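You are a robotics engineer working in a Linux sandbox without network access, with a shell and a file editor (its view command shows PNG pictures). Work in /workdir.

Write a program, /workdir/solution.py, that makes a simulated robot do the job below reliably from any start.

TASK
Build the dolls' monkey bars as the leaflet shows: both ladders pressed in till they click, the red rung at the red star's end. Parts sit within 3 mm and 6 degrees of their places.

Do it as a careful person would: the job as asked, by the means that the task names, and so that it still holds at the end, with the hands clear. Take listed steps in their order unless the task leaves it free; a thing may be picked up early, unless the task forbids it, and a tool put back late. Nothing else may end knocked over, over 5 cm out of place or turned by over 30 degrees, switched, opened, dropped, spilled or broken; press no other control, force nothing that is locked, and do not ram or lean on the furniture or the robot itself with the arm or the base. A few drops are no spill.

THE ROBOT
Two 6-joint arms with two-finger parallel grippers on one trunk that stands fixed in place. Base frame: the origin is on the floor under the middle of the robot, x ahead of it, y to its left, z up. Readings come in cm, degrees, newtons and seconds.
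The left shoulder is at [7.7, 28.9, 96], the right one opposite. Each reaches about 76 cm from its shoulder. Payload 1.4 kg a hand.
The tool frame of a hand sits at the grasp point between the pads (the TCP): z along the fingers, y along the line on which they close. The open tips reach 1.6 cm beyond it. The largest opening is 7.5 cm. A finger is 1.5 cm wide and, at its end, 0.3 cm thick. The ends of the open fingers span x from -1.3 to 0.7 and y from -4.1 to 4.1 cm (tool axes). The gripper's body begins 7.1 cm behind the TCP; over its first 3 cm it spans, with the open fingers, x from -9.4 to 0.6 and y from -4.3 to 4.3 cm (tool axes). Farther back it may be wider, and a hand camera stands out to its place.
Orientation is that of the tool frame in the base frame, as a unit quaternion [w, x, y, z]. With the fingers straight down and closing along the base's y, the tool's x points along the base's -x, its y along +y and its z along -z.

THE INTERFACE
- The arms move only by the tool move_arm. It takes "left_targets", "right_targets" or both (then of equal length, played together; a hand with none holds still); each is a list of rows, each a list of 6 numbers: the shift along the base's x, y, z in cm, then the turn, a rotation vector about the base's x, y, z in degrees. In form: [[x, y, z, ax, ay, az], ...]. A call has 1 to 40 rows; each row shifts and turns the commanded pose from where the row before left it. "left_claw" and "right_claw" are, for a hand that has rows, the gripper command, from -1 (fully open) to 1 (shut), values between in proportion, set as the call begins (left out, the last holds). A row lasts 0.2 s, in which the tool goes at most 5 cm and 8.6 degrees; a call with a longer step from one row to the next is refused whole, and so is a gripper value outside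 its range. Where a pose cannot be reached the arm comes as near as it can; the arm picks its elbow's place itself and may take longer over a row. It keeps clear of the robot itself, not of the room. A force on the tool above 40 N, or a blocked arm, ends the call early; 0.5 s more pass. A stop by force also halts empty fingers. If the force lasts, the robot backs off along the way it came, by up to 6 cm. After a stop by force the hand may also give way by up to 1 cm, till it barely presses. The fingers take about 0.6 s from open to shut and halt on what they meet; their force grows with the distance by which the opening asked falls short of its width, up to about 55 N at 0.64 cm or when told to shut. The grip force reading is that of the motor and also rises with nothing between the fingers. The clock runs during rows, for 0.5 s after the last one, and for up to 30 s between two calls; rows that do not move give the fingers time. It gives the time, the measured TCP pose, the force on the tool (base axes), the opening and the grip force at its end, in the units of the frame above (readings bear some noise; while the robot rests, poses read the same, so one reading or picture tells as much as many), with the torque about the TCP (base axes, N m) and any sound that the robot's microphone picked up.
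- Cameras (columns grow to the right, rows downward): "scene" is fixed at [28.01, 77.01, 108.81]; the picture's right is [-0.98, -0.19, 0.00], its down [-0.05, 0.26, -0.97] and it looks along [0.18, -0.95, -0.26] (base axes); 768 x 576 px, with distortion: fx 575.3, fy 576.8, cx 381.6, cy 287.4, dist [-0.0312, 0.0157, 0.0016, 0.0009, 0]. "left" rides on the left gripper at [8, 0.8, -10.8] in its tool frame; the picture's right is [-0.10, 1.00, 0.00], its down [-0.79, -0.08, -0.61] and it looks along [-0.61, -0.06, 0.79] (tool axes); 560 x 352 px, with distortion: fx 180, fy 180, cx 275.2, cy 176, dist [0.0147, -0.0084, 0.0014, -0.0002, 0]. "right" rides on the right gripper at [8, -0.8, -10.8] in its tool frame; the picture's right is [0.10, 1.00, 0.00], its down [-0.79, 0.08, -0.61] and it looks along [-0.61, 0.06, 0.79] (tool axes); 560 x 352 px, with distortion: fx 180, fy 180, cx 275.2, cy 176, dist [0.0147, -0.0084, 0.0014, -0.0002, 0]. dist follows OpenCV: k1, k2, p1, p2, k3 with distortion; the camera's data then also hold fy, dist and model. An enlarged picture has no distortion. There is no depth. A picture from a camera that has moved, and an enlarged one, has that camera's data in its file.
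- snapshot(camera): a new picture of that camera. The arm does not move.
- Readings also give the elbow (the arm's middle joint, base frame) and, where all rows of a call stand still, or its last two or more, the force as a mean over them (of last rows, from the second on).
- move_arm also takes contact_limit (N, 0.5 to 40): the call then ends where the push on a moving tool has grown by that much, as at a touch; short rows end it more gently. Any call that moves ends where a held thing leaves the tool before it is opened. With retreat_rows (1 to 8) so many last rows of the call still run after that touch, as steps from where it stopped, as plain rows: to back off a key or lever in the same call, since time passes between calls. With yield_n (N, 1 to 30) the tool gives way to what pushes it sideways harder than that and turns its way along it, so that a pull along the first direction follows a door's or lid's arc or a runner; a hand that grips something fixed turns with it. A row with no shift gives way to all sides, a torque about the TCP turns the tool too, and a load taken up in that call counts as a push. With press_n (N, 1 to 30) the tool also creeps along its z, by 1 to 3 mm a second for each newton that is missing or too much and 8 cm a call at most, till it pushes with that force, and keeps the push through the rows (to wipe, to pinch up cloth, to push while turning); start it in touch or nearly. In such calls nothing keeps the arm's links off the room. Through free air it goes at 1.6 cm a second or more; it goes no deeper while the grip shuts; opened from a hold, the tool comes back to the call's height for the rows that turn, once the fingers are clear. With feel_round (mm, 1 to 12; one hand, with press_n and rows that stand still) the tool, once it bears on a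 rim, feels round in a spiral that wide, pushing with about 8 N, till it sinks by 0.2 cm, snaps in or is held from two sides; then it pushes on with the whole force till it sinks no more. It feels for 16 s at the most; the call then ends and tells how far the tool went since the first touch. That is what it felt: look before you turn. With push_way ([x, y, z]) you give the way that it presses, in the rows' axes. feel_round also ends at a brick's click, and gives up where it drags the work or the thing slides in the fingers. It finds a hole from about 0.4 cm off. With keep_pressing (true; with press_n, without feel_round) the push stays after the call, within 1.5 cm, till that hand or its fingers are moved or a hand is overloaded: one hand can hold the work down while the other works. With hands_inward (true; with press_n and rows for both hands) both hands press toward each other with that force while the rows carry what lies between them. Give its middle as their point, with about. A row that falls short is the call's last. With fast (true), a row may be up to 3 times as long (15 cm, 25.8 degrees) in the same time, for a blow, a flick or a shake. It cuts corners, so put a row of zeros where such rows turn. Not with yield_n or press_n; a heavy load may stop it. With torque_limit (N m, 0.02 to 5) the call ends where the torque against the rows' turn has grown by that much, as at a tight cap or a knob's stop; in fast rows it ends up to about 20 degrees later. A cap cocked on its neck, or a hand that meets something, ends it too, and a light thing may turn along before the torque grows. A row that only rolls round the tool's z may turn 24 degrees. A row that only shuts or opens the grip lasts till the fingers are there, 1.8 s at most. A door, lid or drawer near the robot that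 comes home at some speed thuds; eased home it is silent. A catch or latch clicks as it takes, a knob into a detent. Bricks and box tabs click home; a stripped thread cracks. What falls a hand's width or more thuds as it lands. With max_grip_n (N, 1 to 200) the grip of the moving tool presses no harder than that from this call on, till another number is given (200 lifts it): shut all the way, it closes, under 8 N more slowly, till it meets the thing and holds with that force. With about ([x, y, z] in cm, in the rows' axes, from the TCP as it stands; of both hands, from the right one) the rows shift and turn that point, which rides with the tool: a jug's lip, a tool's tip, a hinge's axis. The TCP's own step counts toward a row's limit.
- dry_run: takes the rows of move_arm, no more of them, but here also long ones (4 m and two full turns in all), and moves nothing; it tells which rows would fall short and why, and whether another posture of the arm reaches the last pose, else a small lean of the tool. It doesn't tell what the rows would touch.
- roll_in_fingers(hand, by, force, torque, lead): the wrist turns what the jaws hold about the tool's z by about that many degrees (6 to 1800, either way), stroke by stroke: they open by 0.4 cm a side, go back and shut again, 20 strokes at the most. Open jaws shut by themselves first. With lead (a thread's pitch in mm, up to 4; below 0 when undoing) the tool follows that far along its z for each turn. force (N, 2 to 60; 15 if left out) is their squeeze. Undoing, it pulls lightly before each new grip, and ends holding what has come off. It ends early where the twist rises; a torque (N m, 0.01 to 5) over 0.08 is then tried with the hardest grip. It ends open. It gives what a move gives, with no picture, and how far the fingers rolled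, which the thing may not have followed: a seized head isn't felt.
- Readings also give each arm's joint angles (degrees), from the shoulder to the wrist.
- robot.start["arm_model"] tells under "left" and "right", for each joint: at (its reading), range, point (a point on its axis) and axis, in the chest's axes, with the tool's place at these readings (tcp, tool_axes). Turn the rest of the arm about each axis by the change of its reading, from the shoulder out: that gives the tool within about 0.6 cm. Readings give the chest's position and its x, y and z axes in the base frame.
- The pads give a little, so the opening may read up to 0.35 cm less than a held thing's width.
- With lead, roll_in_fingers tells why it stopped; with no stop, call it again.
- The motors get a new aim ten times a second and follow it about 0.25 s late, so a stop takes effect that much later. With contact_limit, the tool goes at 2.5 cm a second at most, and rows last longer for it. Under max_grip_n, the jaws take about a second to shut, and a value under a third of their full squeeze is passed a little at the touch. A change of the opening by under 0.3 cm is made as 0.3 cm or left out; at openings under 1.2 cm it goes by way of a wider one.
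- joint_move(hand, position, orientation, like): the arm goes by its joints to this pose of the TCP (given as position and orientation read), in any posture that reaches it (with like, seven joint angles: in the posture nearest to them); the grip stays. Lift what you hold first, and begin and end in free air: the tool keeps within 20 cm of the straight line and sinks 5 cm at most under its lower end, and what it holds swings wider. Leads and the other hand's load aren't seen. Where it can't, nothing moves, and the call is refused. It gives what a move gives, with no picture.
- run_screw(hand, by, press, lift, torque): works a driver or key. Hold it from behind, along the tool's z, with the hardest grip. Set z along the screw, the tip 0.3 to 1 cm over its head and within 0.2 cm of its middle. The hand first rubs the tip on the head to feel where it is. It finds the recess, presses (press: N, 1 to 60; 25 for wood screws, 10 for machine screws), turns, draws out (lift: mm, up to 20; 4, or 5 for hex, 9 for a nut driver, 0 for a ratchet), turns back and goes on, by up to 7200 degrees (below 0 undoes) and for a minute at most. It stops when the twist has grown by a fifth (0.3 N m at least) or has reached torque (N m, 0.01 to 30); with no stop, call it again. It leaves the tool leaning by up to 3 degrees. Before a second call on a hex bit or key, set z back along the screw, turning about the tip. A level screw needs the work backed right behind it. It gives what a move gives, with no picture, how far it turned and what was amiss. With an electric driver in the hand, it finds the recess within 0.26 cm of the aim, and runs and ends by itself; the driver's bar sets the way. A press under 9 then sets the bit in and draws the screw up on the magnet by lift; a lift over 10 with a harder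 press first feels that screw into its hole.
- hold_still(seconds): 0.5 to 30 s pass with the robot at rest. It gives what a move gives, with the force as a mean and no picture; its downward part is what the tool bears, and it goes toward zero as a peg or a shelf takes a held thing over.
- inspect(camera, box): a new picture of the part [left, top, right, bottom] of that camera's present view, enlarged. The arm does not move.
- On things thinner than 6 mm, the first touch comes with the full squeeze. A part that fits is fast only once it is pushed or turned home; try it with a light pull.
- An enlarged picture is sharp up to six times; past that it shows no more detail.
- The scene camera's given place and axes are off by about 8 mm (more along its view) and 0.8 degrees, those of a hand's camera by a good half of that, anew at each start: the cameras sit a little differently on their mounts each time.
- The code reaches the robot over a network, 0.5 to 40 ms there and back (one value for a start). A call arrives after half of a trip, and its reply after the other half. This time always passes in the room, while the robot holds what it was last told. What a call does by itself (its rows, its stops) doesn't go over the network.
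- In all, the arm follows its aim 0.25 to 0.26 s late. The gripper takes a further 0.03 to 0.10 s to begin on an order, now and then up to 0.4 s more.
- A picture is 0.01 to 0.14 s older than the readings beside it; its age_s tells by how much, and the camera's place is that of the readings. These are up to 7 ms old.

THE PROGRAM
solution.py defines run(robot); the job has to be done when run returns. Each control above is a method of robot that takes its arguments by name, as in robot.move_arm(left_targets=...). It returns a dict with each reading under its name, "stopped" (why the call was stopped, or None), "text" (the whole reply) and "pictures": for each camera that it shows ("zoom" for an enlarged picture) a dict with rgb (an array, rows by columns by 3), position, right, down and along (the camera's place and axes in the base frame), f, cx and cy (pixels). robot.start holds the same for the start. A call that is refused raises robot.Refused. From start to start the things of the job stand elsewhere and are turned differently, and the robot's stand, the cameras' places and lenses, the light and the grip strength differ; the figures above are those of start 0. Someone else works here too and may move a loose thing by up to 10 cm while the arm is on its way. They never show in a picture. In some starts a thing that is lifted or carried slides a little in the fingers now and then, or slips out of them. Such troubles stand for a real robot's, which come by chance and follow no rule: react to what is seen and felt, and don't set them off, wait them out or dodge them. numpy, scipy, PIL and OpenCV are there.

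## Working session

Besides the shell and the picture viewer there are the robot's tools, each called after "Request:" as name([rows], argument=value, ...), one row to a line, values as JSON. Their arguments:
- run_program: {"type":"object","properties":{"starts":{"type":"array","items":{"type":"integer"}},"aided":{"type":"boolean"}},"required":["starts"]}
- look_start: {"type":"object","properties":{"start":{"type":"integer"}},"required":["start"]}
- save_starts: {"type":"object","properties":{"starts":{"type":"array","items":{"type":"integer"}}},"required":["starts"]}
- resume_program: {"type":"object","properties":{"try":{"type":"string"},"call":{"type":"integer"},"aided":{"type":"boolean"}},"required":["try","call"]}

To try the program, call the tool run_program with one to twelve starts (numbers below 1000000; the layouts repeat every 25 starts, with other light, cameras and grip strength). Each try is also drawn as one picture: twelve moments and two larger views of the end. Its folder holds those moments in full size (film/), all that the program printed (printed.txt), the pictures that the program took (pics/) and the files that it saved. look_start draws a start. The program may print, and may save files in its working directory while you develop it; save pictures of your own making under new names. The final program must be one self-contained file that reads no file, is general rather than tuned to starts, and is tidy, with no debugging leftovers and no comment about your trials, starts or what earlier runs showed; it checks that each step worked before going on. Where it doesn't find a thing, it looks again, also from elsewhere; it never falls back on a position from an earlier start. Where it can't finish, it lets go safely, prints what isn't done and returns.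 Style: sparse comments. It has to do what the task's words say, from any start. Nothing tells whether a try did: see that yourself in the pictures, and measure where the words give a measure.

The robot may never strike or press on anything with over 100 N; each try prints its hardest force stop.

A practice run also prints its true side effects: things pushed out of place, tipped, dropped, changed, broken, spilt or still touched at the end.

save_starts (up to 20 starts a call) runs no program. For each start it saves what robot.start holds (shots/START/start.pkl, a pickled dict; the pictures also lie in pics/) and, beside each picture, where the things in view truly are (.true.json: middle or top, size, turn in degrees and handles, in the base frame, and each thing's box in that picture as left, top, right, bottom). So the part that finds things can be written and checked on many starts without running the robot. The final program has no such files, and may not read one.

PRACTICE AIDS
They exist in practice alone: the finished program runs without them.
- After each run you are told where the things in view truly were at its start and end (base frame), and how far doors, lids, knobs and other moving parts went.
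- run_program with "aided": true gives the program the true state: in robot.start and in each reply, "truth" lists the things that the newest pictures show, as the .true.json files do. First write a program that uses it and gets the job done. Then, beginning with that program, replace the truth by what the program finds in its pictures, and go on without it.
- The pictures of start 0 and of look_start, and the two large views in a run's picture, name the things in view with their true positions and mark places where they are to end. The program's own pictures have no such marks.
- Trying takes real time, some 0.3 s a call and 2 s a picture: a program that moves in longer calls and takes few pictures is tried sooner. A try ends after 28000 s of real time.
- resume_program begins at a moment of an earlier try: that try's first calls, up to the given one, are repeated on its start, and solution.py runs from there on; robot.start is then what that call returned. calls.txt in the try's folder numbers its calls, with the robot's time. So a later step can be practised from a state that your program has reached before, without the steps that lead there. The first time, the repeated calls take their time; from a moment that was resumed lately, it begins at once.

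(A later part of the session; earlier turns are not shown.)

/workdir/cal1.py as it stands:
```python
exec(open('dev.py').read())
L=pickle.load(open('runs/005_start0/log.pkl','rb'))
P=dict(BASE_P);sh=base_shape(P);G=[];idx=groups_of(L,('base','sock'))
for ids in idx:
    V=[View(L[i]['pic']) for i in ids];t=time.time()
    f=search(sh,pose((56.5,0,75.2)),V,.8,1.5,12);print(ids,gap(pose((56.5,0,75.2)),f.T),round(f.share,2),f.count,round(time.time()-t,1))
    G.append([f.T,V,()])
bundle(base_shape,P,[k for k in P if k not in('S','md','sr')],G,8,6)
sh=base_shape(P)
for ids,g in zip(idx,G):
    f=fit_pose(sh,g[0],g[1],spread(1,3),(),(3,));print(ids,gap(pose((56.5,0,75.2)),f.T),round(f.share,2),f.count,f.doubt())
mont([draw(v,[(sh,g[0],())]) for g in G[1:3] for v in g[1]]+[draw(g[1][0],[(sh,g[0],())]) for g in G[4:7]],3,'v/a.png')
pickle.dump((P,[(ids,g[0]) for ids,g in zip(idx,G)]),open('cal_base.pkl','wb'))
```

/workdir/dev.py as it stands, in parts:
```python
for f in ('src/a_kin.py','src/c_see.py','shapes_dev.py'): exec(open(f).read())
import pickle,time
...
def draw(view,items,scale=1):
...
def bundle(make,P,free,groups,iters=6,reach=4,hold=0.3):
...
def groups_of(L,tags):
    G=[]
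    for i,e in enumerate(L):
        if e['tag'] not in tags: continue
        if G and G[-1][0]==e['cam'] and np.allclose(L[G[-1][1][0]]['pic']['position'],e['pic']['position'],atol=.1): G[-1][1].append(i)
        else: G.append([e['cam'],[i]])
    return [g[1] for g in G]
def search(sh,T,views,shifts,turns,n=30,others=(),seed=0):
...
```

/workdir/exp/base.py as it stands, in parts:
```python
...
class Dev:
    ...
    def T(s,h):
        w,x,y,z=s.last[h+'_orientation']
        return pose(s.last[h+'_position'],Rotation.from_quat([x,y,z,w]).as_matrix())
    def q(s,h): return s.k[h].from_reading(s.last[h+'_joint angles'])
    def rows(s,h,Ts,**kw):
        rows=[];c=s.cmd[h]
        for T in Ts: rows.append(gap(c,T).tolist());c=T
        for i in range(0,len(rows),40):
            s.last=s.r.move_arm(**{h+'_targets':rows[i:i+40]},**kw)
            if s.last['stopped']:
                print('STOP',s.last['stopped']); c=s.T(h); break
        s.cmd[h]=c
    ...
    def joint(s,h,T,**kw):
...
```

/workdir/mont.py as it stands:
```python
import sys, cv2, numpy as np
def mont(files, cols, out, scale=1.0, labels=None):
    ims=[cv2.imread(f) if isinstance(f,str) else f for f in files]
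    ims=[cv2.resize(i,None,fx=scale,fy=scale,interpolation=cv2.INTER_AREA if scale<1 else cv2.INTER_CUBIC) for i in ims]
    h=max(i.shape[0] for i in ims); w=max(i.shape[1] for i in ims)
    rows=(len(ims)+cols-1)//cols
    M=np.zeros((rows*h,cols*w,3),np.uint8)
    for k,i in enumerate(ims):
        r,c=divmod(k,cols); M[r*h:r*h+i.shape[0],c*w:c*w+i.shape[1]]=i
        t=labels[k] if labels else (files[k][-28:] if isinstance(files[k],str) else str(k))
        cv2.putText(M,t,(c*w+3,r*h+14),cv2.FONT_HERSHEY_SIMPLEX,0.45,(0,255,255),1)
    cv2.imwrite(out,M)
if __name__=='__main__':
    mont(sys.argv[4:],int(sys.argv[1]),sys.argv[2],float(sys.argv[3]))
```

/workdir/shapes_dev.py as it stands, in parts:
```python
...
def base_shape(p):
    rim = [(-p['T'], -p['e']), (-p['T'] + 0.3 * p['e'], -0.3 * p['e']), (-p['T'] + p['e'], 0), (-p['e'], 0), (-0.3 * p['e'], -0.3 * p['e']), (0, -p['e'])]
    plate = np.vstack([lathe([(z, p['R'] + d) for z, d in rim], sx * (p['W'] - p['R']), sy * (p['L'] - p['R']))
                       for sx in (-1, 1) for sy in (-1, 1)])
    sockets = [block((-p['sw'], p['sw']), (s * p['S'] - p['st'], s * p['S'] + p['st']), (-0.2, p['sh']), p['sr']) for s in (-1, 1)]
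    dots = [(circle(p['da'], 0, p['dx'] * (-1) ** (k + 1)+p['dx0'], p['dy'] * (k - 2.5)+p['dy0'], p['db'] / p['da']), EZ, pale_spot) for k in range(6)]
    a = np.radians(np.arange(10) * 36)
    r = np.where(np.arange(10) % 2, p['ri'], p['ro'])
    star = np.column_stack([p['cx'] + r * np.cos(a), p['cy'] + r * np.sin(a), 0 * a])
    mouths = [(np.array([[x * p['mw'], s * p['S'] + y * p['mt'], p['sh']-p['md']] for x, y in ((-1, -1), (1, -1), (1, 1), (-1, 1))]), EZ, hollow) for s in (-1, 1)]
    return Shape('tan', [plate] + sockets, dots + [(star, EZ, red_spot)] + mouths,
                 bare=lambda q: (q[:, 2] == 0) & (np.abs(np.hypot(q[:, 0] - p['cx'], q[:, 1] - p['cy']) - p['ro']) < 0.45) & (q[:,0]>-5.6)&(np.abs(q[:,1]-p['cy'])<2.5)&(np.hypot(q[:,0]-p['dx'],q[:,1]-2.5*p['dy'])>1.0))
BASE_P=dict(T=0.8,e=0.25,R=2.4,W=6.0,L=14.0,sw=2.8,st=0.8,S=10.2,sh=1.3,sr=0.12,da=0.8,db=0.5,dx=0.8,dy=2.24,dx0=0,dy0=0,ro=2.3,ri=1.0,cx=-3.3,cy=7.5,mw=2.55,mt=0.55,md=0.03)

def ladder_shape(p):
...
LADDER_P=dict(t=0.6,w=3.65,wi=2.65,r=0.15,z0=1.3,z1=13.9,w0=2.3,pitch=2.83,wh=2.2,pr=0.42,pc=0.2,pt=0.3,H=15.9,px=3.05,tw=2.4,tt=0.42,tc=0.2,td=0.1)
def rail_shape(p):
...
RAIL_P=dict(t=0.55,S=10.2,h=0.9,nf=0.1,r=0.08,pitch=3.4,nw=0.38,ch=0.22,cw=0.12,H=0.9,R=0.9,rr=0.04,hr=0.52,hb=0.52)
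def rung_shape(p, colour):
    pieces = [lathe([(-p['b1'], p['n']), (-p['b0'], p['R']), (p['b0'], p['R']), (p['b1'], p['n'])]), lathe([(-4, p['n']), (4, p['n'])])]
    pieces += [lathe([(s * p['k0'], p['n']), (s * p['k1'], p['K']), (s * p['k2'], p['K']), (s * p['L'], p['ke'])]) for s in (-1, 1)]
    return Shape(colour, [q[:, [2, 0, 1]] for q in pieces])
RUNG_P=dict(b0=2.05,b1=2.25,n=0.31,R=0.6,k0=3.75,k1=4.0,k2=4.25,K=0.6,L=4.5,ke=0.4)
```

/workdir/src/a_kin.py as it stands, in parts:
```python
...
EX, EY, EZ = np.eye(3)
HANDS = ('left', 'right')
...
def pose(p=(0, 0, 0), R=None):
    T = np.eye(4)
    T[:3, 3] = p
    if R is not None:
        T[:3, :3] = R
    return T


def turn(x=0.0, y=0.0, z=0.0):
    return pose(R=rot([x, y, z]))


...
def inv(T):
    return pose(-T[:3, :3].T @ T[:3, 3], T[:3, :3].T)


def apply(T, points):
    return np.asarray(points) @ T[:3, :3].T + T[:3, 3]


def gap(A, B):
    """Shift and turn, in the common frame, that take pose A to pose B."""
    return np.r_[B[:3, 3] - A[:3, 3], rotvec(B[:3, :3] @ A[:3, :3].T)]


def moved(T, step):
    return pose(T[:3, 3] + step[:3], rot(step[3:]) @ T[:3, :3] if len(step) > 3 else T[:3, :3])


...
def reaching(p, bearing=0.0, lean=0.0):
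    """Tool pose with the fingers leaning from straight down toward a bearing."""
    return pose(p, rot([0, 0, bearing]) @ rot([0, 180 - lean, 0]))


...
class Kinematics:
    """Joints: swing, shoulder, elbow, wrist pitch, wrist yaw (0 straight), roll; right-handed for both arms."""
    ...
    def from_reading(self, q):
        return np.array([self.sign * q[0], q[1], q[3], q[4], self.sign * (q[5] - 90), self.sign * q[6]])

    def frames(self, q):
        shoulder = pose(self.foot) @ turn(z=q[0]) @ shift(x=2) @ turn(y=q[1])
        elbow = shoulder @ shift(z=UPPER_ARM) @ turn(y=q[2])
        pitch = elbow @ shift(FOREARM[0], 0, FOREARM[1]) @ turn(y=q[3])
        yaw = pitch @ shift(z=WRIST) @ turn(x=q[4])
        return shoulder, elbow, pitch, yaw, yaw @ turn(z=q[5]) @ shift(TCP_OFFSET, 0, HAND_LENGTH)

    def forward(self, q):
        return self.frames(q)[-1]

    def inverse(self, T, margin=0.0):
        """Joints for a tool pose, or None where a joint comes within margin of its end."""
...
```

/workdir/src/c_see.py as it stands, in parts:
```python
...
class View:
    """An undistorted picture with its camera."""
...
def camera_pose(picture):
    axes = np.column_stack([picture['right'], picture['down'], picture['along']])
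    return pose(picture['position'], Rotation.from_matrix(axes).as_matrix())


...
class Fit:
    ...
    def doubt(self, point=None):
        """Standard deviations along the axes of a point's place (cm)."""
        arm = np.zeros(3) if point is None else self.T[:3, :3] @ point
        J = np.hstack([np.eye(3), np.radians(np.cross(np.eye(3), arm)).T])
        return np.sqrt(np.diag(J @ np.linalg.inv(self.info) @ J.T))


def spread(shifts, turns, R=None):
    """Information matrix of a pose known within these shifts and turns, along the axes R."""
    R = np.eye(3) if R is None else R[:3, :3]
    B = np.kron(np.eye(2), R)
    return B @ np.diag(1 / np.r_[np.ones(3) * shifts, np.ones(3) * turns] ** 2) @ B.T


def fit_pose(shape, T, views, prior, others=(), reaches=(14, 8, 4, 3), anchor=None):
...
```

View /workdir/v/a.png

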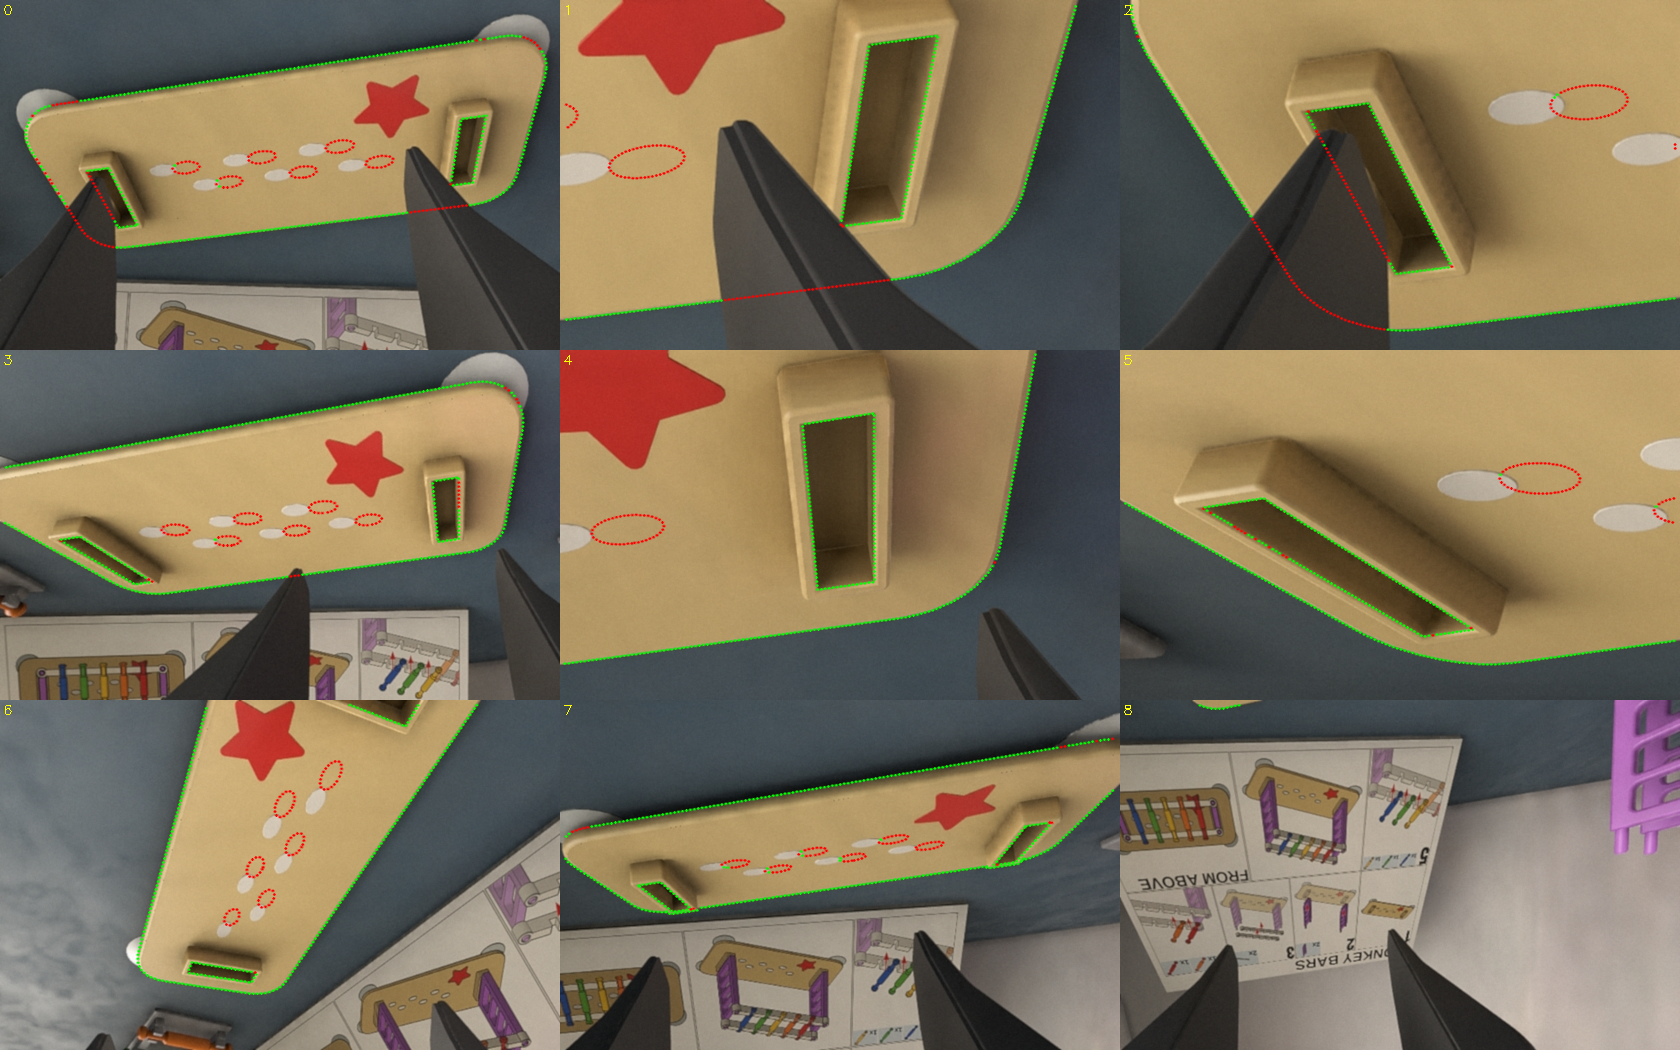

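```bash
cd /workdir; python3 - <<'E'
s=open('shapes_dev.py').read()
a=s.index("    a = np.radians(np.arange(10) * 36)");b=s.index("    mouths =")
s=s[:a]+"""    a = np.radians(np.add.outer(np.arange(5) * 72, [-p['ta'], 0, p['ta'], 36]).ravel()+p['rot'])
    r = np.tile([p['rs'], p['ro'], p['rs'], p['ri']], 5)
    star = np.column_stack([p['cx'] + r * np.cos(a), p['cy'] + r * np.sin(a), 0 * a])
"""+s[b:]
a=s.index(",\n                 bare=lambda q: (q[:, 2] == 0)");b=s.index("BASE_P=")
s=s[:a]+")\n"+s[b:]
s=s.replace("dx0=0,dy0=0,ro=2.3,ri=1.0,cx=-3.3,cy=7.5,mw=2.55,mt=0.55","dx0=0,dy0=-1.5,ro=2.05,rs=1.95,ta=4,rot=0,ri=1.0,cx=-3.2,cy=6.0,mw=2.44,mt=0.63").replace("T=0.8,e=0.25,R=2.4,W=6.0,L=14.0,sw=2.8,st=0.8,S=10.2,sh=1.3","T=0.7,e=0.15,R=2.3,W=5.8,L=14.0,sw=2.8,st=1.0,S=10.2,sh=1.2").replace("db=0.5,","db=0.46,")
open('shapes_dev.py','w').write(s)
E
python3 cal1.py | tail -18
cat > cal2.py <<'E'
exec(open('dev.py').read())
L=pickle.load(open('runs/005_start0/log.pkl','rb'))
ims=[]
P=dict(LADDER_P);sh=ladder_shape(P);G=[]
A,B=pose((62.2,22.5,74.7))@turn(z=-30),pose((65.6,28.4,74.7))@turn(z=-30)
for ids in groups_of(L,('lad',)):
    V=[View(L[i]['pic']) for i in ids]
    for T0 in (A,B):
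        f=search(sh,T0,V,.7,1.5,40);print(ids,gap(T0,f.T),round(f.share,2),f.count)
        if f.share>.3:G.append([f.T,V,()])
bundle(ladder_shape,P,[k for k in P if k not in('H','z1','tw','tt','tc','td')],G,10,6)
sh=ladder_shape(P)
for g in G: f=fit_pose(sh,g[0],g[1],spread(1,3),(),(3,));print(f.T[:3,3],round(f.share,2),f.count,f.doubt())
ims+=[draw(g[1][0],[(sh,h[0],()) for h in G if h[1] is g[1]]) for g in G[2::2]]
P=dict(RAIL_P);sh=rail_shape(P);G=[];T0=pose((35.9,15.1,74.9))@turn(z=-27)
for ids in groups_of(L,('rail',)):
    V=[View(L[i]['pic']) for i in ids]
    f=search(sh,T0,V,.7,1.5,40);print(ids,gap(T0,f.T),round(f.share,2),f.count);G.append([f.T,V,()])
bundle(rail_shape,P,[k for k in P if k not in('S','hb')],G,10,6);sh=rail_shape(P)
ims+=[draw(v,[(sh,G[1][0],())]) for v in G[1][1][:3]]
P=dict(RUNG_P);G=[]
for ids,c,p in (([77,78],'blue',(55.6,-30.7,75.6)),([80],'yellow',(54.1,-39.4,75.6))):
    V=[View(L[i]['pic']) for i in ids];T0=pose(p)@turn(z=-10);sh=rung_shape(P,c)
    f=search(sh,T0,V,.7,1.5,40);print(ids,gap(T0,f.T),round(f.share,2),f.count);G=[[f.T,V,()]]
    Q=dict(P);bundle(lambda p:rung_shape(p,c),Q,[k for k in P if k!='L'],G,10,6)
    ims+=[draw(v,[(rung_shape(Q,c),G[0][0],())]) for v in V]
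mont(ims,3,'v/b.png')
E
python3 cal2.py
```

```text
rms 0.44924313727431037 med 0.18727337568998337 13760
T=0.732(0.004) e=0.199(0.007) R=2.312(0.006) W=5.785(0.004) L=14.000(0.003) sw=2.823(0.020) st=1.001(0.012) sh=1.168(0.002) da=0.790(0.002) db=0.453(0.001) dx=0.800(0.001) dy=2.200(0.001) dx0=0.012(0.002) dy0=-1.513(0.002) ro=2.130(0.005) rs=2.072(0.005) ta=4.788(0.095) rot=-0.071(0.042) ri=1.213(0.002) cx=-2.990(0.002) cy=6.220(0.002) mw=2.434(0.002) mt=0.638(0.001)
[0, 1, 2] [ 1.625 -0.312  1.012 -0.603  0.312  0.681] 0.95 1884 [0.016 0.044 0.018]
[8, 9, 10] [-1.284  0.157  0.602 -0.884  1.543  3.18 ] 0.85 1138 [0.004 0.003 0.004]
[12, 13, 14] [-0.684 -0.23   0.6   -1.516  1.383  2.999] 0.98 1301 [0.004 0.002 0.004]
[16, 17, 18] [-1.609  0.374  0.384 -1.232  2.078  2.904] 0.98 1200 [0.004 0.002 0.006]
[20] [-1.185  1.101  0.16  -1.288  2.787  2.632] 1.0 403 [0.015 0.033 0.038]
[22] [-1.273 -0.301 -0.528 -2.604  1.572  2.198] 0.97 495 [0.024 0.015 0.011]
[24] [-1.988 -1.01  -0.499 -3.032  0.649  1.032] 1.0 11 [0.813 0.444 0.691]
[26, 27, 28] [-1.045  1.162  0.595 -0.432  1.81   3.587] 0.78 1017 [0.008 0.002 0.009]
[52, 53, 54] [ 0.522 -0.166 -0.107  1.991  0.582 -4.741] 0.88 1130 [0.004 0.003 0.004]
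[56, 57, 58] [ 1.424  0.135  0.601  3.049  0.091 -4.318] 0.97 1278 [0.004 0.003 0.003]
[60, 61, 62] [ 0.146  0.753  0.079  2.635  1.277 -4.154] 0.97 1196 [0.004 0.002 0.005]
[64] [ 0.124  0.449  0.348  2.215  2.227 -4.092] 1.0 429 [0.015 0.031 0.035]
[66] [ 0.521  0.284 -0.132  4.326  0.552 -3.126] 0.97 467 [0.024 0.015 0.011]
[68] [ 0.516  1.788 -0.315  4.915 -0.017 -1.823] 1.0 67 [0.563 0.142 0.41 ]
[70, 71, 72] [ 0.37  -0.11   0.053  1.644  2.04  -4.544] 0.94 1097 [0.005 0.008 0.008]
[74] [ 0.805  1.09   0.315  4.382  0.178 -3.182] 1.0 422 [0.013 0.011 0.011]
[3, 4, 5] [ 0.974 -0.117  0.767 -1.244 -0.068  0.132] 0.78 1032
[3, 4, 5] [ 0.585  0.307  0.832 -0.207  0.671  0.035] 0.83 1068
[30, 31, 32] [-1.944  0.24  -0.725 -2.566  2.37   2.169] 0.89 536
[30, 31, 32] [-2.052  0.259 -1.119 -2.274  2.321  2.491] 0.75 228
[34, 35, 36] [-1.168  1.295 -0.031 -1.174  2.794  2.06 ] 0.7 660
[34, 35, 36] [-0.002  0.153 -1.652 -1.348  2.704  4.581] 0.41 91
[38, 39, 40] [-1.12  -0.965 -0.135 -1.902  0.382  3.277] 0.72 853
[38, 39, 40] [-1.287 -0.742 -0.412 -1.639 -0.324  3.023] 0.36 288
rms 0.5306831539730239 med 0.19486967474222183 5536
t=0.596(0.002) w=3.697(0.006) wi=2.385(0.007) r=0.191(0.007) z0=0.976(0.016) w0=2.184(0.013) pitch=2.834(0.003) wh=2.100(0.006) pr=0.425(0.001) pc=0.171(0.011) pt=0.331(0.006) px=3.044(0.006)
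[63.637 21.666 75.232] 0.9 1171 [0.02  0.031 0.016]
[66.942 27.755 75.206] 0.92 1157 [0.019 0.023 0.012]
[60.517 22.637 73.994] 0.92 567 [0.047 0.019 0.006]
[63.937 28.629 73.557] 0.85 253 [0.059 0.013 0.02 ]
[61.275 23.463 74.636] 0.82 766 [0.006 0.008 0.004]
[64.314 29.6   73.649] 0.41 96 [0.37 0.3  0.31]
[61.301 21.629 74.528] 0.88 1020 [0.008 0.004 0.006]
[64.467 27.783 74.266] 0.42 333 [0.022 0.012 0.01 ]
[6] [ 0.847  1.096  1.841 -0.546  1.792 -1.288] 0.9 476
[42, 43, 44, 45] [-0.261 -1.277  0.503 -7.32   3.764  2.978] 0.82 1370
[47, 48, 49, 50] [-1.019 -0.458  2.034 -2.058  3.303  3.411] 0.77 817
rms 0.33620545666479135 med 0.15519942343235016 3291
t=0.606(0.002) h=0.887(0.007) nf=-0.095(0.008) r=0.061(0.010) pitch=3.407(0.002) nw=0.384(0.003) ch=0.116(0.009) cw=0.124(0.009) H=0.844(0.002) R=0.869(0.016) rr=-0.052(0.016) hr=0.491(0.001)
[77, 78] [-0.092  0.129  0.415  2.401  1.201 -3.985] 0.64 196
rms 0.7191649180708225 med 0.4739255905151367 259
b0=1.996(0.041) b1=2.250(0.150) n=0.321(0.010) R=0.598(0.015) k0=3.750(0.150) k1=4.001(0.073) k2=4.291(0.075) K=0.609(0.015) ke=0.382(0.097)
[80] [-0.449 -0.094  0.402  3.636  7.591 -0.649] 0.53 146
rms 0.2553619494794168 med 0.10171721130609512 251
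b0=1.991(0.014) b1=2.252(0.014) n=0.357(0.003) R=0.624(0.003) k0=3.734(0.015) k1=3.994(0.015) k2=4.288(0.014) K=0.624(0.005) ke=0.393(0.020)
```

View /workdir/v/b.png

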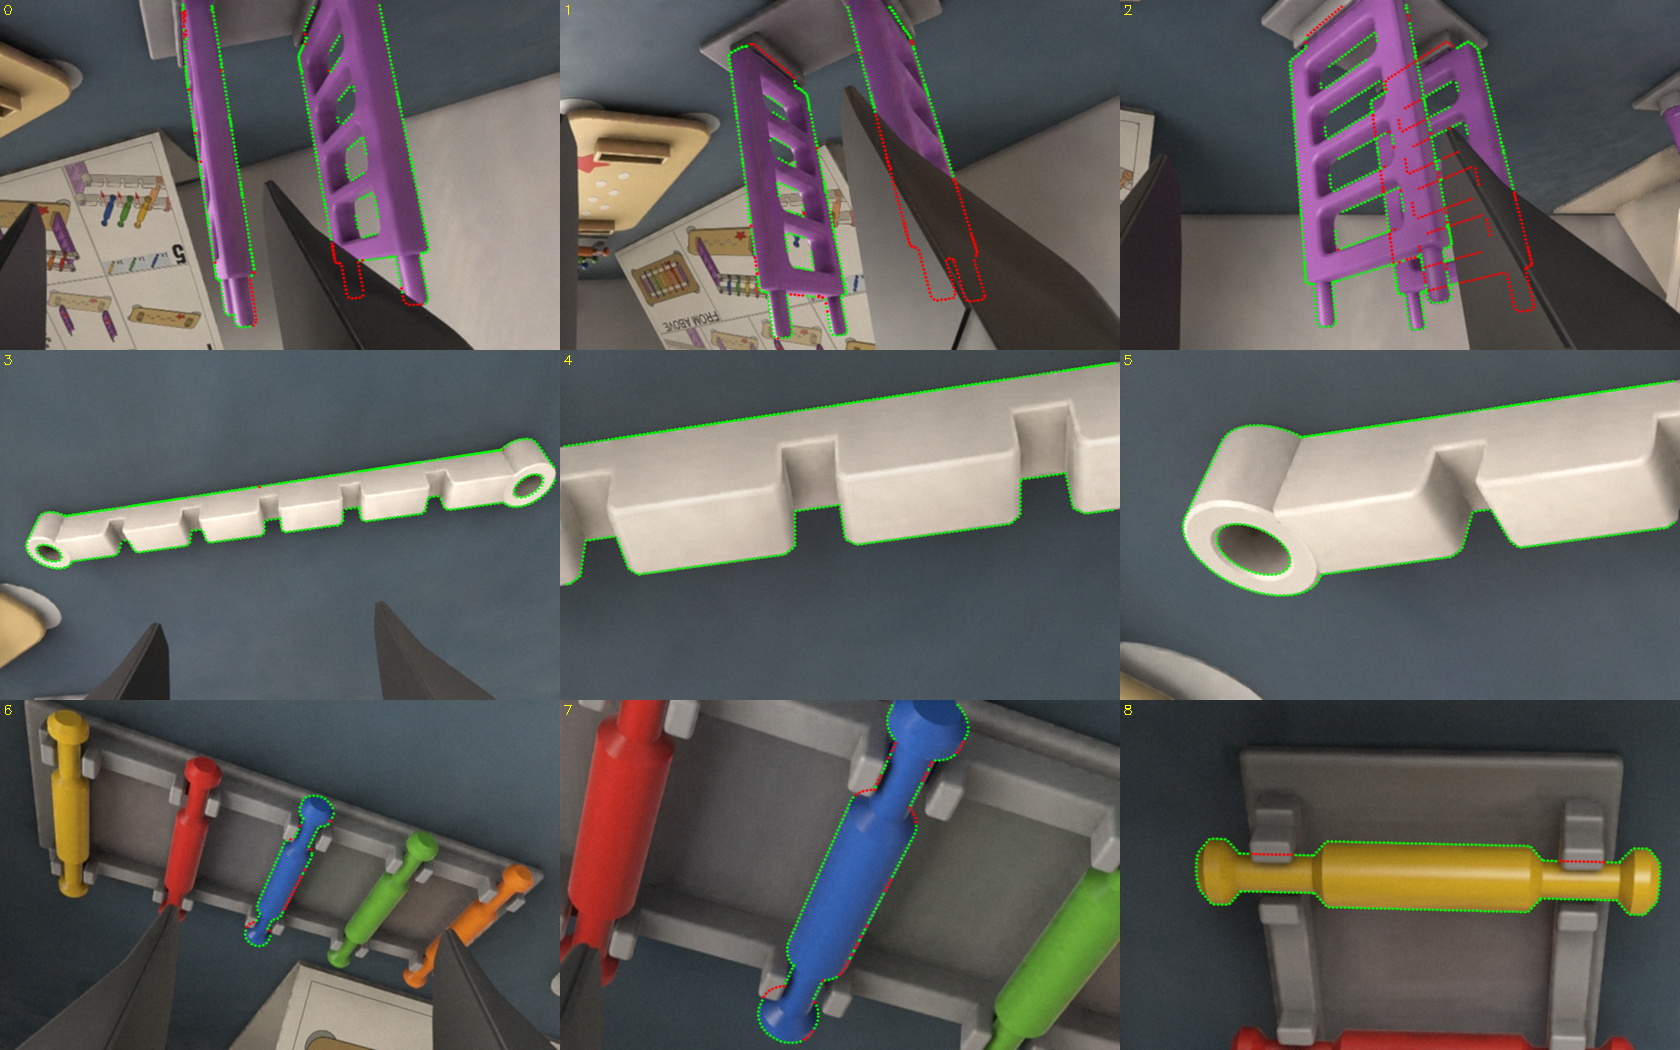

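```bash
cd /workdir; cat > cal3.py <<'E'
exec(open('dev.py').read())
from scipy.optimize import least_squares
L=pickle.load(open('runs/005_start0/log.pkl','rb'));d=pickle.load(open('shots/0/start.pkl','rb'))
K={h:Kinematics(d['arm_model'][h],np.array([0,0,96.])) for h in HANDS}
P,obs=pickle.load(open('cal_base.pkl','rb'))
def rd(r,h):
    w,x,y,z=r[h+'_orientation'];return pose(r[h+'_position'],Rotation.from_quat([x,y,z,w]).as_matrix())
data={h:[] for h in HANDS}
for ids,T in obs:
    e=L[ids[0]];h=e['cam']
    if h=='scene' or ids[0] in(24,68): continue
    C=camera_pose(e['pic']);M=inv(rd(e['read'],h))@C
    q=K[h].inverse(rd(e['read'],h));qc=K[h].inverse(e['cmd'][h])
    data[h].append((q,inv(C)@T,M,qc-q))
    print(h,q,qc-q,M[:3,3])
for name in ('const','flex','lash'):
  def res(x,show=False):
    B=pose((x[0],x[1],74.75))@turn(z=x[2]);out=[]
    for k,h in enumerate(HANDS):
        y=x[3+k*24:3+k*24+24]
        for q,O,M,dq in data[h]:
            qq=q+y[:6]
            if name!='const':
                F=K[h].frames(q);tip=apply(F[4],[-4.4,0,-10])
                ax=[F[0][:3,1],F[1][:3,1],F[2][:3,1],F[3][:3,0]]
                for j in range(4): qq[j+1]+=y[12+j]*(np.cross(tip-F[j][:3,3],-EZ)@ax[j])/30
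            if name=='lash': qq=qq+y[18:24]*np.tanh(dq/.15)
            C=K[h].forward(qq)@moved(M,y[6:12]);g=gap(B,C@O);out+=list(g*[10,10,10,5,5,5])
            if show: print('  ',g)
        out+=list(y[:6]/4)+list(y[6:9]/.3)+list(y[9:12]/.3)+list(y[12:]/1.5)
    return np.array(out)
  x=least_squares(res,np.r_[56.5,0,0,np.zeros(48)]).x
  print(name,x[:3],np.sum(res(x)**2));print(x[3:].reshape(8,6))
  if name!='flex':res(x,True)
E
python3 cal3.py
```

```text
left [-36.408  57.317  35.942  78.309  -5.596 -35.881] [-0.157  1.319 -1.621  0.673 -0.342 -0.266] [  8.039   0.652 -10.762]
left [-26.668  49.29   68.414  40.285 -10.414 -24.637] [ 0.082 -0.861  0.109  0.126 -0.489  0.239] [  8.045   0.635 -10.753]
left [-32.301  52.918  40.592  66.107  -0.901  -2.823] [-0.246  0.636 -0.437  0.203  0.031  0.43 ] [  8.042   0.582 -10.738]
left [-18.834  32.393  69.868  54.913  18.75   36.941] [ 0.173 -0.584 -0.09   0.064  0.535  0.362] [  8.06    0.671 -10.709]
left [-47.353  34.907  97.721  12.716 -30.783 -37.288] [-0.118  0.658  0.113 -0.173 -0.623 -0.341] [  8.069   0.682 -10.705]
left [-37.027  34.968  60.548  85.56   -0.483 -36.573] [ 0.212 -0.744 -0.6    0.268  0.483 -0.242] [  8.043   0.621 -10.8  ]
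right [36.581 58.591 33.403 79.512  5.512 35.826] [-0.015  0.045  0.919 -0.53   0.426  0.321] [  8.012  -0.886 -10.771]
right [26.636 49.193 68.521 40.574 10.784 24.679] [-0.05  -0.763  0.002 -0.162  0.118 -0.281] [  7.997  -0.896 -10.788]
right [32.38  52.511 41.489 65.171  1.04   2.731] [ 0.167  1.042 -1.335  1.139 -0.169 -0.338] [  7.992  -0.87  -10.792]
right [ 18.829  32.681  69.452  55.406 -18.82  -36.994] [-0.168 -0.871  0.326 -0.429 -0.464 -0.309] [  8.006  -0.902 -10.788]
right [47.304 34.954 97.129 13.373 30.909 37.478] [ 0.167  0.611  0.705 -0.83   0.497  0.151] [  8.017  -0.891 -10.782]
right [ 23.213  44.219  69.511  51.698 -14.364 -45.001] [-0.114  0.674 -0.622  0.554 -0.098 -0.119] [  7.978  -0.937 -10.779]
right [37.194 43.583 72.491 25.84  25.369 27.814] [ 0.308 -1.014  0.152 -0.455  0.603  0.247] [  7.999  -0.894 -10.79 ]
const [56.946 -0.326 -0.316] 73.23396217029563
[[-0.556  0.435  0.472 -1.69  -0.803  3.357]
 [-0.844  0.089  0.978 -0.176 -0.426 -0.011]
 [-0.    -0.     0.     0.    -0.     0.   ]
 [ 0.    -0.     0.    -0.    -0.    -0.   ]
 [ 0.329  0.613  0.02  -0.315  0.989 -4.549]
 [ 0.36  -0.1   -0.066  0.363 -0.082 -0.009]
 [ 0.     0.     0.     0.     0.     0.   ]
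 [ 0.     0.     0.     0.     0.     0.   ]]
   [ 0.014 -0.14   0.041  0.062 -0.007 -0.198]
   [ 0.058  0.098 -0.015  0.334 -0.092  0.091]
   [-0.05  -0.072 -0.024 -0.051  0.005 -0.124]
   [ 0.046  0.166 -0.108 -0.299  0.078 -0.13 ]
   [-0.093 -0.092  0.073 -0.244  0.089  0.179]
   [ 0.026  0.096  0.052 -0.089  0.338 -0.014]
   [-0.063  0.048 -0.071 -0.152  0.134  0.179]
   [ 0.097 -0.169  0.076 -0.111 -0.089 -0.024]
   [-0.075  0.196 -0.007  0.017  0.037  0.279]
   [ 0.059 -0.048  0.003  0.081  0.027  0.001]
   [-0.067 -0.05   0.028  0.053  0.047 -0.087]
   [-0.027 -0.092 -0.09   0.037  0.166  0.016]
   [ 0.076  0.06   0.097  0.102 -0.106 -0.168]
flex [56.931 -0.226 -0.259] 66.12894536974588
[[-0.529  0.228  1.312 -1.772 -0.867  3.325]
 [-0.791  0.126  1.    -0.124 -0.391 -0.018]
 [ 0.09  -0.869  0.935 -0.69   0.     0.   ]
 [ 0.     0.    -0.    -0.    -0.     0.   ]
 [ 0.464  0.17  -1.096 -0.203  1.036 -4.461]
 [ 0.357 -0.112  0.052  0.36  -0.098 -0.006]
 [ 0.248  0.965  0.642  0.565  0.     0.   ]
 [ 0.     0.     0.     0.     0.     0.   ]]
lash [57.056 -0.295 -0.347] 48.43528460600078
[[-0.567  1.031  1.076 -1.607 -1.03   3.346]
 [-0.875  0.131  0.964  0.042 -0.397 -0.02 ]
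 [-0.234 -0.958  0.136 -0.656  0.    -0.   ]
 [-0.156  0.071  0.116  0.067 -0.1   -0.058]
 [ 0.333  0.553 -1.121 -0.102  1.066 -4.477]
 [ 0.33  -0.106 -0.055  0.314 -0.229 -0.007]
 [ 0.25   0.58   0.711  0.702 -0.     0.   ]
 [-0.132 -0.027 -0.01  -0.028 -0.136 -0.03 ]]
   [ 0.032 -0.072 -0.019  0.016  0.01  -0.109]
   [-0.014 -0.006  0.033  0.241 -0.098  0.067]
   [ 0.028  0.039 -0.016 -0.048  0.007  0.126]
   [ 0.023  0.088 -0.04  -0.171  0.094 -0.161]
   [-0.07  -0.044 -0.005 -0.178  0.092  0.229]
   [-0.     0.001  0.072 -0.006  0.231 -0.17 ]
   [-0.069  0.124 -0.04  -0.026  0.035  0.206]
   [ 0.067 -0.101  0.044 -0.059 -0.065  0.   ]
   [ 0.003  0.061 -0.002 -0.024 -0.064  0.069]
   [ 0.005 -0.035 -0.003 -0.018  0.098 -0.018]
   [-0.027 -0.015  0.072  0.108  0.065 -0.082]
   [-0.011 -0.007 -0.033  0.037  0.113  0.022]
   [ 0.032 -0.032 -0.01   0.052  0.057 -0.18 ]
```

```bash
cd /workdir; cat > exp/e2.py <<'E'
def run(robot):
    D=Dev(robot);h='right';k=D.k[h];rec=[]
    def note(tag): rec.append((tag,D.cmd[h].copy(),{a:v for a,v in D.last.items() if a not in('pictures','text')}))
    note('start')
    D.joint(h,reaching((54,-3,92),0,46));note('go')
    q0=k.inverse(D.cmd[h])
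    for j in range(6):
        q=q0.copy();st=[.08,.15,.15,.15,.15,.15][j]
        for sg in [1]*14+[-1]*22+[1]*8:
            q[j]+=sg*st;D.rows(h,[k.forward(q)]);note(('step',j))
    rng=np.random.default_rng(0)
    for amp in (1.3,1.8):
      for n in range(10):
        qt=q0+rng.normal(size=6)*1.0;d=np.array([.17,.75,.7,.5,.5,.33])
        D.rows(h,[k.forward(qt+d*a*(-1)**i) for i,a in enumerate(np.linspace(amp,.7,12))]+[k.forward(qt)]);note(('dither',amp))
    for n in range(4):
        D.last=robot.hold_still(seconds=2);note('hold')
    pickle.dump(rec,open('rec.pkl','wb'))
E
cat src/a_kin.py exp/base.py exp/e2.py > solution.py
```

```text
(no output)
```

Request:
run_program(starts=[3,4])

```text
start 3: the program crashed; ended at 207 s after 269 calls; force stops 0; side effects: none; picture: runs/006_start3/film.png
truly, at the start (base frame, cm): notched rail middle [37.7, 21.5, 74.9], turned 9.0 degrees; notched rail middle [64.8, -8.6, 74.9], turned -89.0 degrees; red rung middle [48.1, -33.9, 75.6], turned -103.0 degrees; orange rung middle [50.9, -21.2, 75.6], turned -103.0 degrees; yellow rung middle [47.1, -38.4, 75.6], turned -103.0 degrees; green rung middle [50.0, -25.5, 75.6], turned -103.0 degrees; blue rung middle [49.0, -29.8, 75.6], turned -103.0 degrees; end ladder middle [54.9, 29.5, 82.6], turned -60.0 degrees; end ladder middle [58.3, 23.6, 82.6], turned -60.0 degrees; rung holder middle [49.0, -29.7, 75.0], turned -103.0 degrees; ladder holder middle [56.6, 26.6, 74.9], turned -60.0 degrees
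truly, at the end (base frame, cm): notched rail middle [37.7, 21.5, 74.9], turned 9.0 degrees; notched rail middle [64.8, -8.6, 74.9], turned -89.0 degrees; red rung middle [48.1, -33.9, 75.6], turned -103.0 degrees; orange rung middle [50.9, -21.2, 75.6], turned -103.0 degrees; yellow rung middle [47.1, -38.4, 75.6], turned -103.0 degrees; green rung middle [50.0, -25.5, 75.6], turned -103.0 degrees; blue rung middle [49.0, -29.8, 75.6], turned -103.0 degrees; end ladder middle [54.9, 29.5, 82.6], turned -60.0 degrees; end ladder middle [58.3, 23.6, 82.6], turned -60.0 degrees; monkey bars leaflet middle [78.1, -6.3, 87.3], turned -90.0 degrees; rung holder middle [49.0, -29.7, 75.0], turned -103.0 degrees; ladder holder middle [56.6, 26.6, 74.9], turned -60.0 degrees
Traceback (most recent call last):
  File "solution.py", line 196, in run
    D.rows(h,[k.forward(qt+d*a*(-1)**i) for i,a in enumerate(np.linspace(amp,.7,12))]+[k.forward(qt)]);note(('dither',amp))
    ~~~~~~^^^^^^^^^^^^^^^^^^^^^^^^^^^^^^^^^^^^^^^^^^^^^^^^^^^^^^^^^^^^^^^^^^^^^^^^^^^^^^^^^^^^^^^^^^^^
  File "solution.py", line 149, in rows
    s.last=s.r.move_arm(**{h+'_targets':rows[i:i+40]},**kw)
           ~~~~~~~~~~~~^^^^^^^^^^^^^^^^^^^^^^^^^^^^^^^^^^^^
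Refused: row 1 steps farther than a row can; nothing moved

start 4: the program crashed; ended at 201 s after 269 calls; force stops 0; side effects: none; picture: runs/006_start4/film.png
truly, at the start (base frame, cm): notched rail middle [44.0, 19.6, 74.9], turned -60.0 degrees; notched rail middle [34.7, -11.8, 74.9], turned -42.0 degrees; red rung middle [52.9, -34.4, 75.6], turned -114.0 degrees; orange rung middle [58.1, -22.4, 75.6], turned -114.0 degrees; yellow rung middle [51.1, -38.5, 75.6], turned -114.0 degrees; green rung middle [56.4, -26.5, 75.6], turned -114.0 degrees; blue rung middle [54.6, -30.5, 75.6], turned -114.0 degrees; end ladder middle [70.1, 28.8, 82.6], turned -70.0 degrees; end ladder middle [72.4, 22.5, 82.6], turned -70.0 degrees; rung holder middle [54.6, -30.4, 75.0], turned -114.0 degrees
truly, at the end (base frame, cm): notched rail middle [44.0, 19.6, 74.9], turned -60.0 degrees; notched rail middle [34.7, -11.8, 74.9], turned -42.0 degrees; red rung middle [52.9, -34.4, 75.6], turned -114.0 degrees; orange rung middle [58.1, -22.4, 75.6], turned -114.0 degrees; yellow rung middle [51.1, -38.5, 75.6], turned -114.0 degrees; green rung middle [56.4, -26.5, 75.6], turned -114.0 degrees; blue rung middle [54.6, -30.5, 75.6], turned -114.0 degrees; end ladder middle [70.1, 28.8, 82.6], turned -70.0 degrees; end ladder middle [72.4, 22.5, 82.6], turned -70.0 degrees; monkey bars leaflet middle [78.2, -12.5, 87.3], turned -102.0 degrees; rung holder middle [54.6, -30.4, 75.0], turned -114.0 degrees; ladder holder middle [71.3, 25.6, 74.9], turned -70.0 degrees
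Traceback (most recent call last):
  File "solution.py", line 196, in run
    D.rows(h,[k.forward(qt+d*a*(-1)**i) for i,a in enumerate(np.linspace(amp,.7,12))]+[k.forward(qt)]);note(('dither',amp))
    ~~~~~~^^^^^^^^^^^^^^^^^^^^^^^^^^^^^^^^^^^^^^^^^^^^^^^^^^^^^^^^^^^^^^^^^^^^^^^^^^^^^^^^^^^^^^^^^^^^
  File "solution.py", line 149, in rows
    s.last=s.r.move_arm(**{h+'_targets':rows[i:i+40]},**kw)
           ~~~~~~~~~~~~^^^^^^^^^^^^^^^^^^^^^^^^^^^^^^^^^^^^
Refused: row 1 steps farther than a row can; nothing moved
```

```bash
cd /workdir; python3 - <<'E'
s=open('exp/e2.py').read()
s=s.replace("        D.rows(h,[k.forward(qt+d*a","        D.joint(h,k.forward(qt));D.rows(h,[k.forward(qt+d*a").replace("size=6)*1.0","size=6)*0.6")
open('exp/e2.py','w').write(s)
E
cat src/a_kin.py exp/base.py exp/e2.py > solution.py
cat > an2.py <<'E'
exec(open('dev.py').read())
import sys
np.set_printoptions(precision=2,suppress=True,linewidth=220)
rec=pickle.load(open(sys.argv[1],'rb'));d=pickle.load(open('shots/0/start.pkl','rb'));h='right'
k=Kinematics(d['arm_model'][h],np.array([0,0,96.]))
def est(r):
    q=k.from_reading(r[h+'_joint angles']);w,x,y,z=r[h+'_orientation'];T=pose(r[h+'_position'],Rotation.from_quat([x,y,z,w]).as_matrix())
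    def f(p):
        F=k.frames(p);return np.r_[(p-q)/.03,gap(T,F[4])/([.01]*3+[.04]*3),(F[1][:3,3]-r[h+'_elbow'])/.01]
    J=np.array([(f(q+e*.01)-f(q))/.01 for e in np.eye(6)]).T
    p=q-np.linalg.lstsq(J,f(q),rcond=None)[0];return p,np.linalg.norm(f(p))
Q=np.array([est(r[2])[0] for r in rec]);C=np.array([k.inverse(r[1]) for r in rec]);print('chi',np.mean([est(r[2])[1] for r in rec]))
for j in range(6):
    m=[i for i,r in enumerate(rec) if r[0]==('step',j)]
    print(j,'q ',np.round((Q[m,j]-C[1,j])*100).astype(int));print('  err',np.round((C[m,j]-Q[m,j])*100).astype(int));print('  others drift',Q[m].std(0))
for i,r in enumerate(rec):
    if r[0][0]=='dither' or r[0]=='hold': print(r[0],C[i]-Q[i],gap(k.forward(Q[i]),k.forward(C[i]))[:3])
E
```

```text
(no output)
```

Request:
run_program(starts=[3])

```text
start 3: the program ran to its end; ended at 285 s after 309 calls; force stops 0; side effects: none; picture: runs/007_start3/film.png
truly, at the start (base frame, cm): notched rail middle [37.7, 21.5, 74.9], turned 9.0 degrees; notched rail middle [64.8, -8.6, 74.9], turned -89.0 degrees; red rung middle [48.1, -33.9, 75.6], turned -103.0 degrees; orange rung middle [50.9, -21.2, 75.6], turned -103.0 degrees; yellow rung middle [47.1, -38.4, 75.6], turned -103.0 degrees; green rung middle [50.0, -25.5, 75.6], turned -103.0 degrees; blue rung middle [49.0, -29.8, 75.6], turned -103.0 degrees; end ladder middle [54.9, 29.5, 82.6], turned -60.0 degrees; end ladder middle [58.3, 23.6, 82.6], turned -60.0 degrees; rung holder middle [49.0, -29.7, 75.0], turned -103.0 degrees; ladder holder middle [56.6, 26.6, 74.9], turned -60.0 degrees
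truly, at the end (base frame, cm): notched rail middle [37.7, 21.5, 74.9], turned 9.0 degrees; notched rail middle [64.8, -8.6, 74.9], turned -89.0 degrees; red rung middle [48.1, -33.9, 75.6], turned -103.0 degrees; orange rung middle [50.9, -21.2, 75.6], turned -103.0 degrees; yellow rung middle [47.1, -38.4, 75.6], turned -103.0 degrees; green rung middle [50.0, -25.5, 75.6], turned -103.0 degrees; blue rung middle [49.0, -29.8, 75.6], turned -103.0 degrees; end ladder middle [54.9, 29.5, 82.6], turned -60.0 degrees; end ladder middle [58.3, 23.6, 82.6], turned -60.0 degrees; monkey bars leaflet middle [78.1, -6.3, 87.3], turned -90.0 degrees; rung holder middle [49.0, -29.7, 75.0], turned -103.0 degrees; ladder holder middle [56.6, 26.6, 74.9], turned -60.0 degrees
```

```bash
cd /workdir; python3 an2.py $(ls -d runs/*start3 | tail -1)/rec.pkl | sed 's/  */ /g'
```

```text
chi 6.040879964479494
0 q [ -1 3 7 20 25 32 41 52 56 75 82 87 96 106 106 99 84 84 84 77 73 71 60 54 35 27 27 15 9 1 -2 -16 -16 -26 -50 -44 -45 -42 -34 -28 -28 -18 -13 -13]
 err [ 9 13 17 12 15 16 15 12 16 5 6 9 8 6 -2 -3 4 -4 -12 -13 -17 -23 -20 -22 -11 -11 -19 -15 -17 -17 -22 -16 -24 -22 -6 -20 -11 -6 -6 -4 4 2 5 13]
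 others drift [0.47 0.06 0.07 0.14 0.09 0.16]
1 q [-40 -40 -27 -26 -23 12 11 16 87 87 86 89 118 128 120 120 120 119 119 120 116 117 113 115 115 98 95 89 92 52 47 34 23 22 10 -11 -11 -8 -8 -8 -7 -8 -7 -2]
 err [ 55 70 72 86 98 78 94 104 48 63 79 91 77 82 75 60 45 31 16 0 -11 -27 -38 -55 -70 -68 -80 -89 -107 -82 -92 -94 -98 -112 -115 -109 -94 -82 -67 -52 -38 -22 -8
 2]
 others drift [0.05 0.57 0.14 0.16 0.06 0.03]
2 q [ -2 14 55 62 92 91 104 131 136 133 169 203 199 208 195 197 194 188 167 149 123 126 126 95 90 90 65 56 34 15 -5 -13 -36 -38 -75 -74 -75 -78 -70 -65 -32 -19 1 27]
 err [ 17 16 -10 -2 -17 -1 1 -11 -1 17 -4 -23 -4 2 0 -17 -29 -38 -32 -29 -18 -36 -51 -35 -45 -60 -50 -56 -49 -45 -40 -47 -39 -52 -30 -46 -30 -12 -5 5 -13 -11 -16 -27]
 others drift [0.05 0.04 0.9 0.15 0.05 0.04]
3 q [ -35 4 3 6 61 62 61 61 124 134 134 134 212 213 213 213 174 174 173 153 152 151 112 112 75 81 75 52 51 10 15 -39 -36 -37 -79 -79 -79 -79 -106 -32 -36 -33 -32
 -32]
 err [ 50 26 42 54 14 28 44 59 11 16 31 46 -17 -3 -18 -33 -9 -24 -38 -33 -47 -61 -37 -52 -30 -51 -60 -52 -66 -40 -60 -21 -39 -53 -26 -41 -26 -11 31 -28 -9 3 17 32]
 others drift [0.04 0.03 0.21 0.93 0.05 0.02]
4 q [ 16 16 36 37 45 51 100 98 96 97 137 136 157 201 191 191 192 191 114 116 116 116 116 68 68 68 65 -4 2 -1 -1 -22 -52 -50 -91 -90 -91 -90 -91 -91 -51 -54 -3 -2]
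 err [ -1 14 9 23 30 39 5 22 39 53 28 44 38 9 4 -11 -27 -41 21 4 -11 -26 -41 -8 -23 -38 -50 4 -17 -29 -44 -38 -23 -40 -14 -30 -14 0 16 31 6 24 -12 2]
 others drift [0.05 0.02 0.09 0.16 0.88 0.08]
5 q [ -5 -5 67 60 60 60 60 96 96 97 139 141 141 141 141 141 141 136 137 137 88 88 87 87 38 38 38 -13 -7 -7 -62 -56 -56 -56 -105 -105 -105 -105 -105 -70 -71 -71 -14
 -14]
 err [ 20 35 -22 0 15 30 45 24 39 53 26 39 54 69 54 39 24 14 -2 -17 17 2 -12 -27 7 -8 -23 13 -8 -23 17 -4 -19 -34 0 -15 0 15 30 10 26 41 -1 14]
 others drift [0.03 0.02 0.06 0.1 0.04 0.84]
('dither', 1.3) [-0.01 0.05 -0.04 -0.27 0.05 0.05] [0.1 0.04 0.04]
('dither', 1.3) [-0.01 -0.07 -0.48 -0.13 -0.03 -0.05] [0.22 0.14 0.4 ]
('dither', 1.3) [-0.04 -0.11 0.2 -0.11 0. 0.07] [-0.02 -0.05 -0.01]
('dither', 1.3) [ 0.08 -0.6 0.81 -0.42 -0.07 0.11] [-0.18 0. 0.12]
('dither', 1.3) [ 0.15 -0.25 -0.04 0.12 0.04 -0.05] [-0.08 0.11 0.23]
('dither', 1.3) [-0.04 0.06 -0.02 -0.11 0.06 0.14] [ 0.06 -0.01 -0.02]
('dither', 1.3) [-0.01 0.31 -0.48 0.42 0.05 0.18] [ 0.04 0.01 -0.06]
('dither', 1.3) [-0.01 0.06 -0.36 0.46 -0.01 0.23] [-0. 0. 0.08]
('dither', 1.3) [-0.07 -0.14 0.31 -0.13 -0.1 -0.06] [-0.04 -0.08 -0.05]
('dither', 1.3) [-0.02 -0.18 0.67 -0.49 -0.04 -0.08] [-0.09 -0.07 -0.16]
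('dither', 1.8) [ 0.02 -0.12 -0.06 -0.14 -0. 0.21] [0.06 0.08 0.18]
('dither', 1.8) [-0.04 -0.32 0.41 -0.05 0.04 -0.05] [-0.09 -0.13 0.05]
('dither', 1.8) [-0.05 -0.15 0.09 0.05 0.03 0.07] [-0.01 -0.07 0.07]
('dither', 1.8) [-0.12 -0.3 0.21 -0.24 0.02 -0. ] [ 0.08 -0.09 0.19]
('dither', 1.8) [ 0.04 0.24 -0.21 -0.06 0.07 0.14] [ 0.07 0.08 -0.07]
('dither', 1.8) [ 0.13 -0.04 -0.11 0.13 0.12 0.24] [-0.04 0.1 0.08]
('dither', 1.8) [-0.16 -0.37 0.2 -0.3 -0.17 0.02] [ 0.09 -0.07 0.27]
('dither', 1.8) [-0.01 -0.06 -0.09 0.1 0.01 0.17] [0.01 0. 0.09]
('dither', 1.8) [ 0.09 -0.7 0.63 -0.18 -0. 0.14] [-0.18 -0. 0.28]
('dither', 1.8) [-0. -0.43 0.23 -0.52 0.14 0.14] [0.11 0.04 0.36]
hold [-0.01 -0.41 0.22 -0.52 0.14 0.14] [0.12 0.04 0.35]
hold [-0.01 -0.41 0.22 -0.52 0.14 0.14] [0.12 0.04 0.35]
hold [-0.01 -0.41 0.22 -0.52 0.14 0.14] [0.12 0.04 0.35]
hold [-0.01 -0.41 0.22 -0.52 0.14 0.14] [0.12 0.04 0.35]
```

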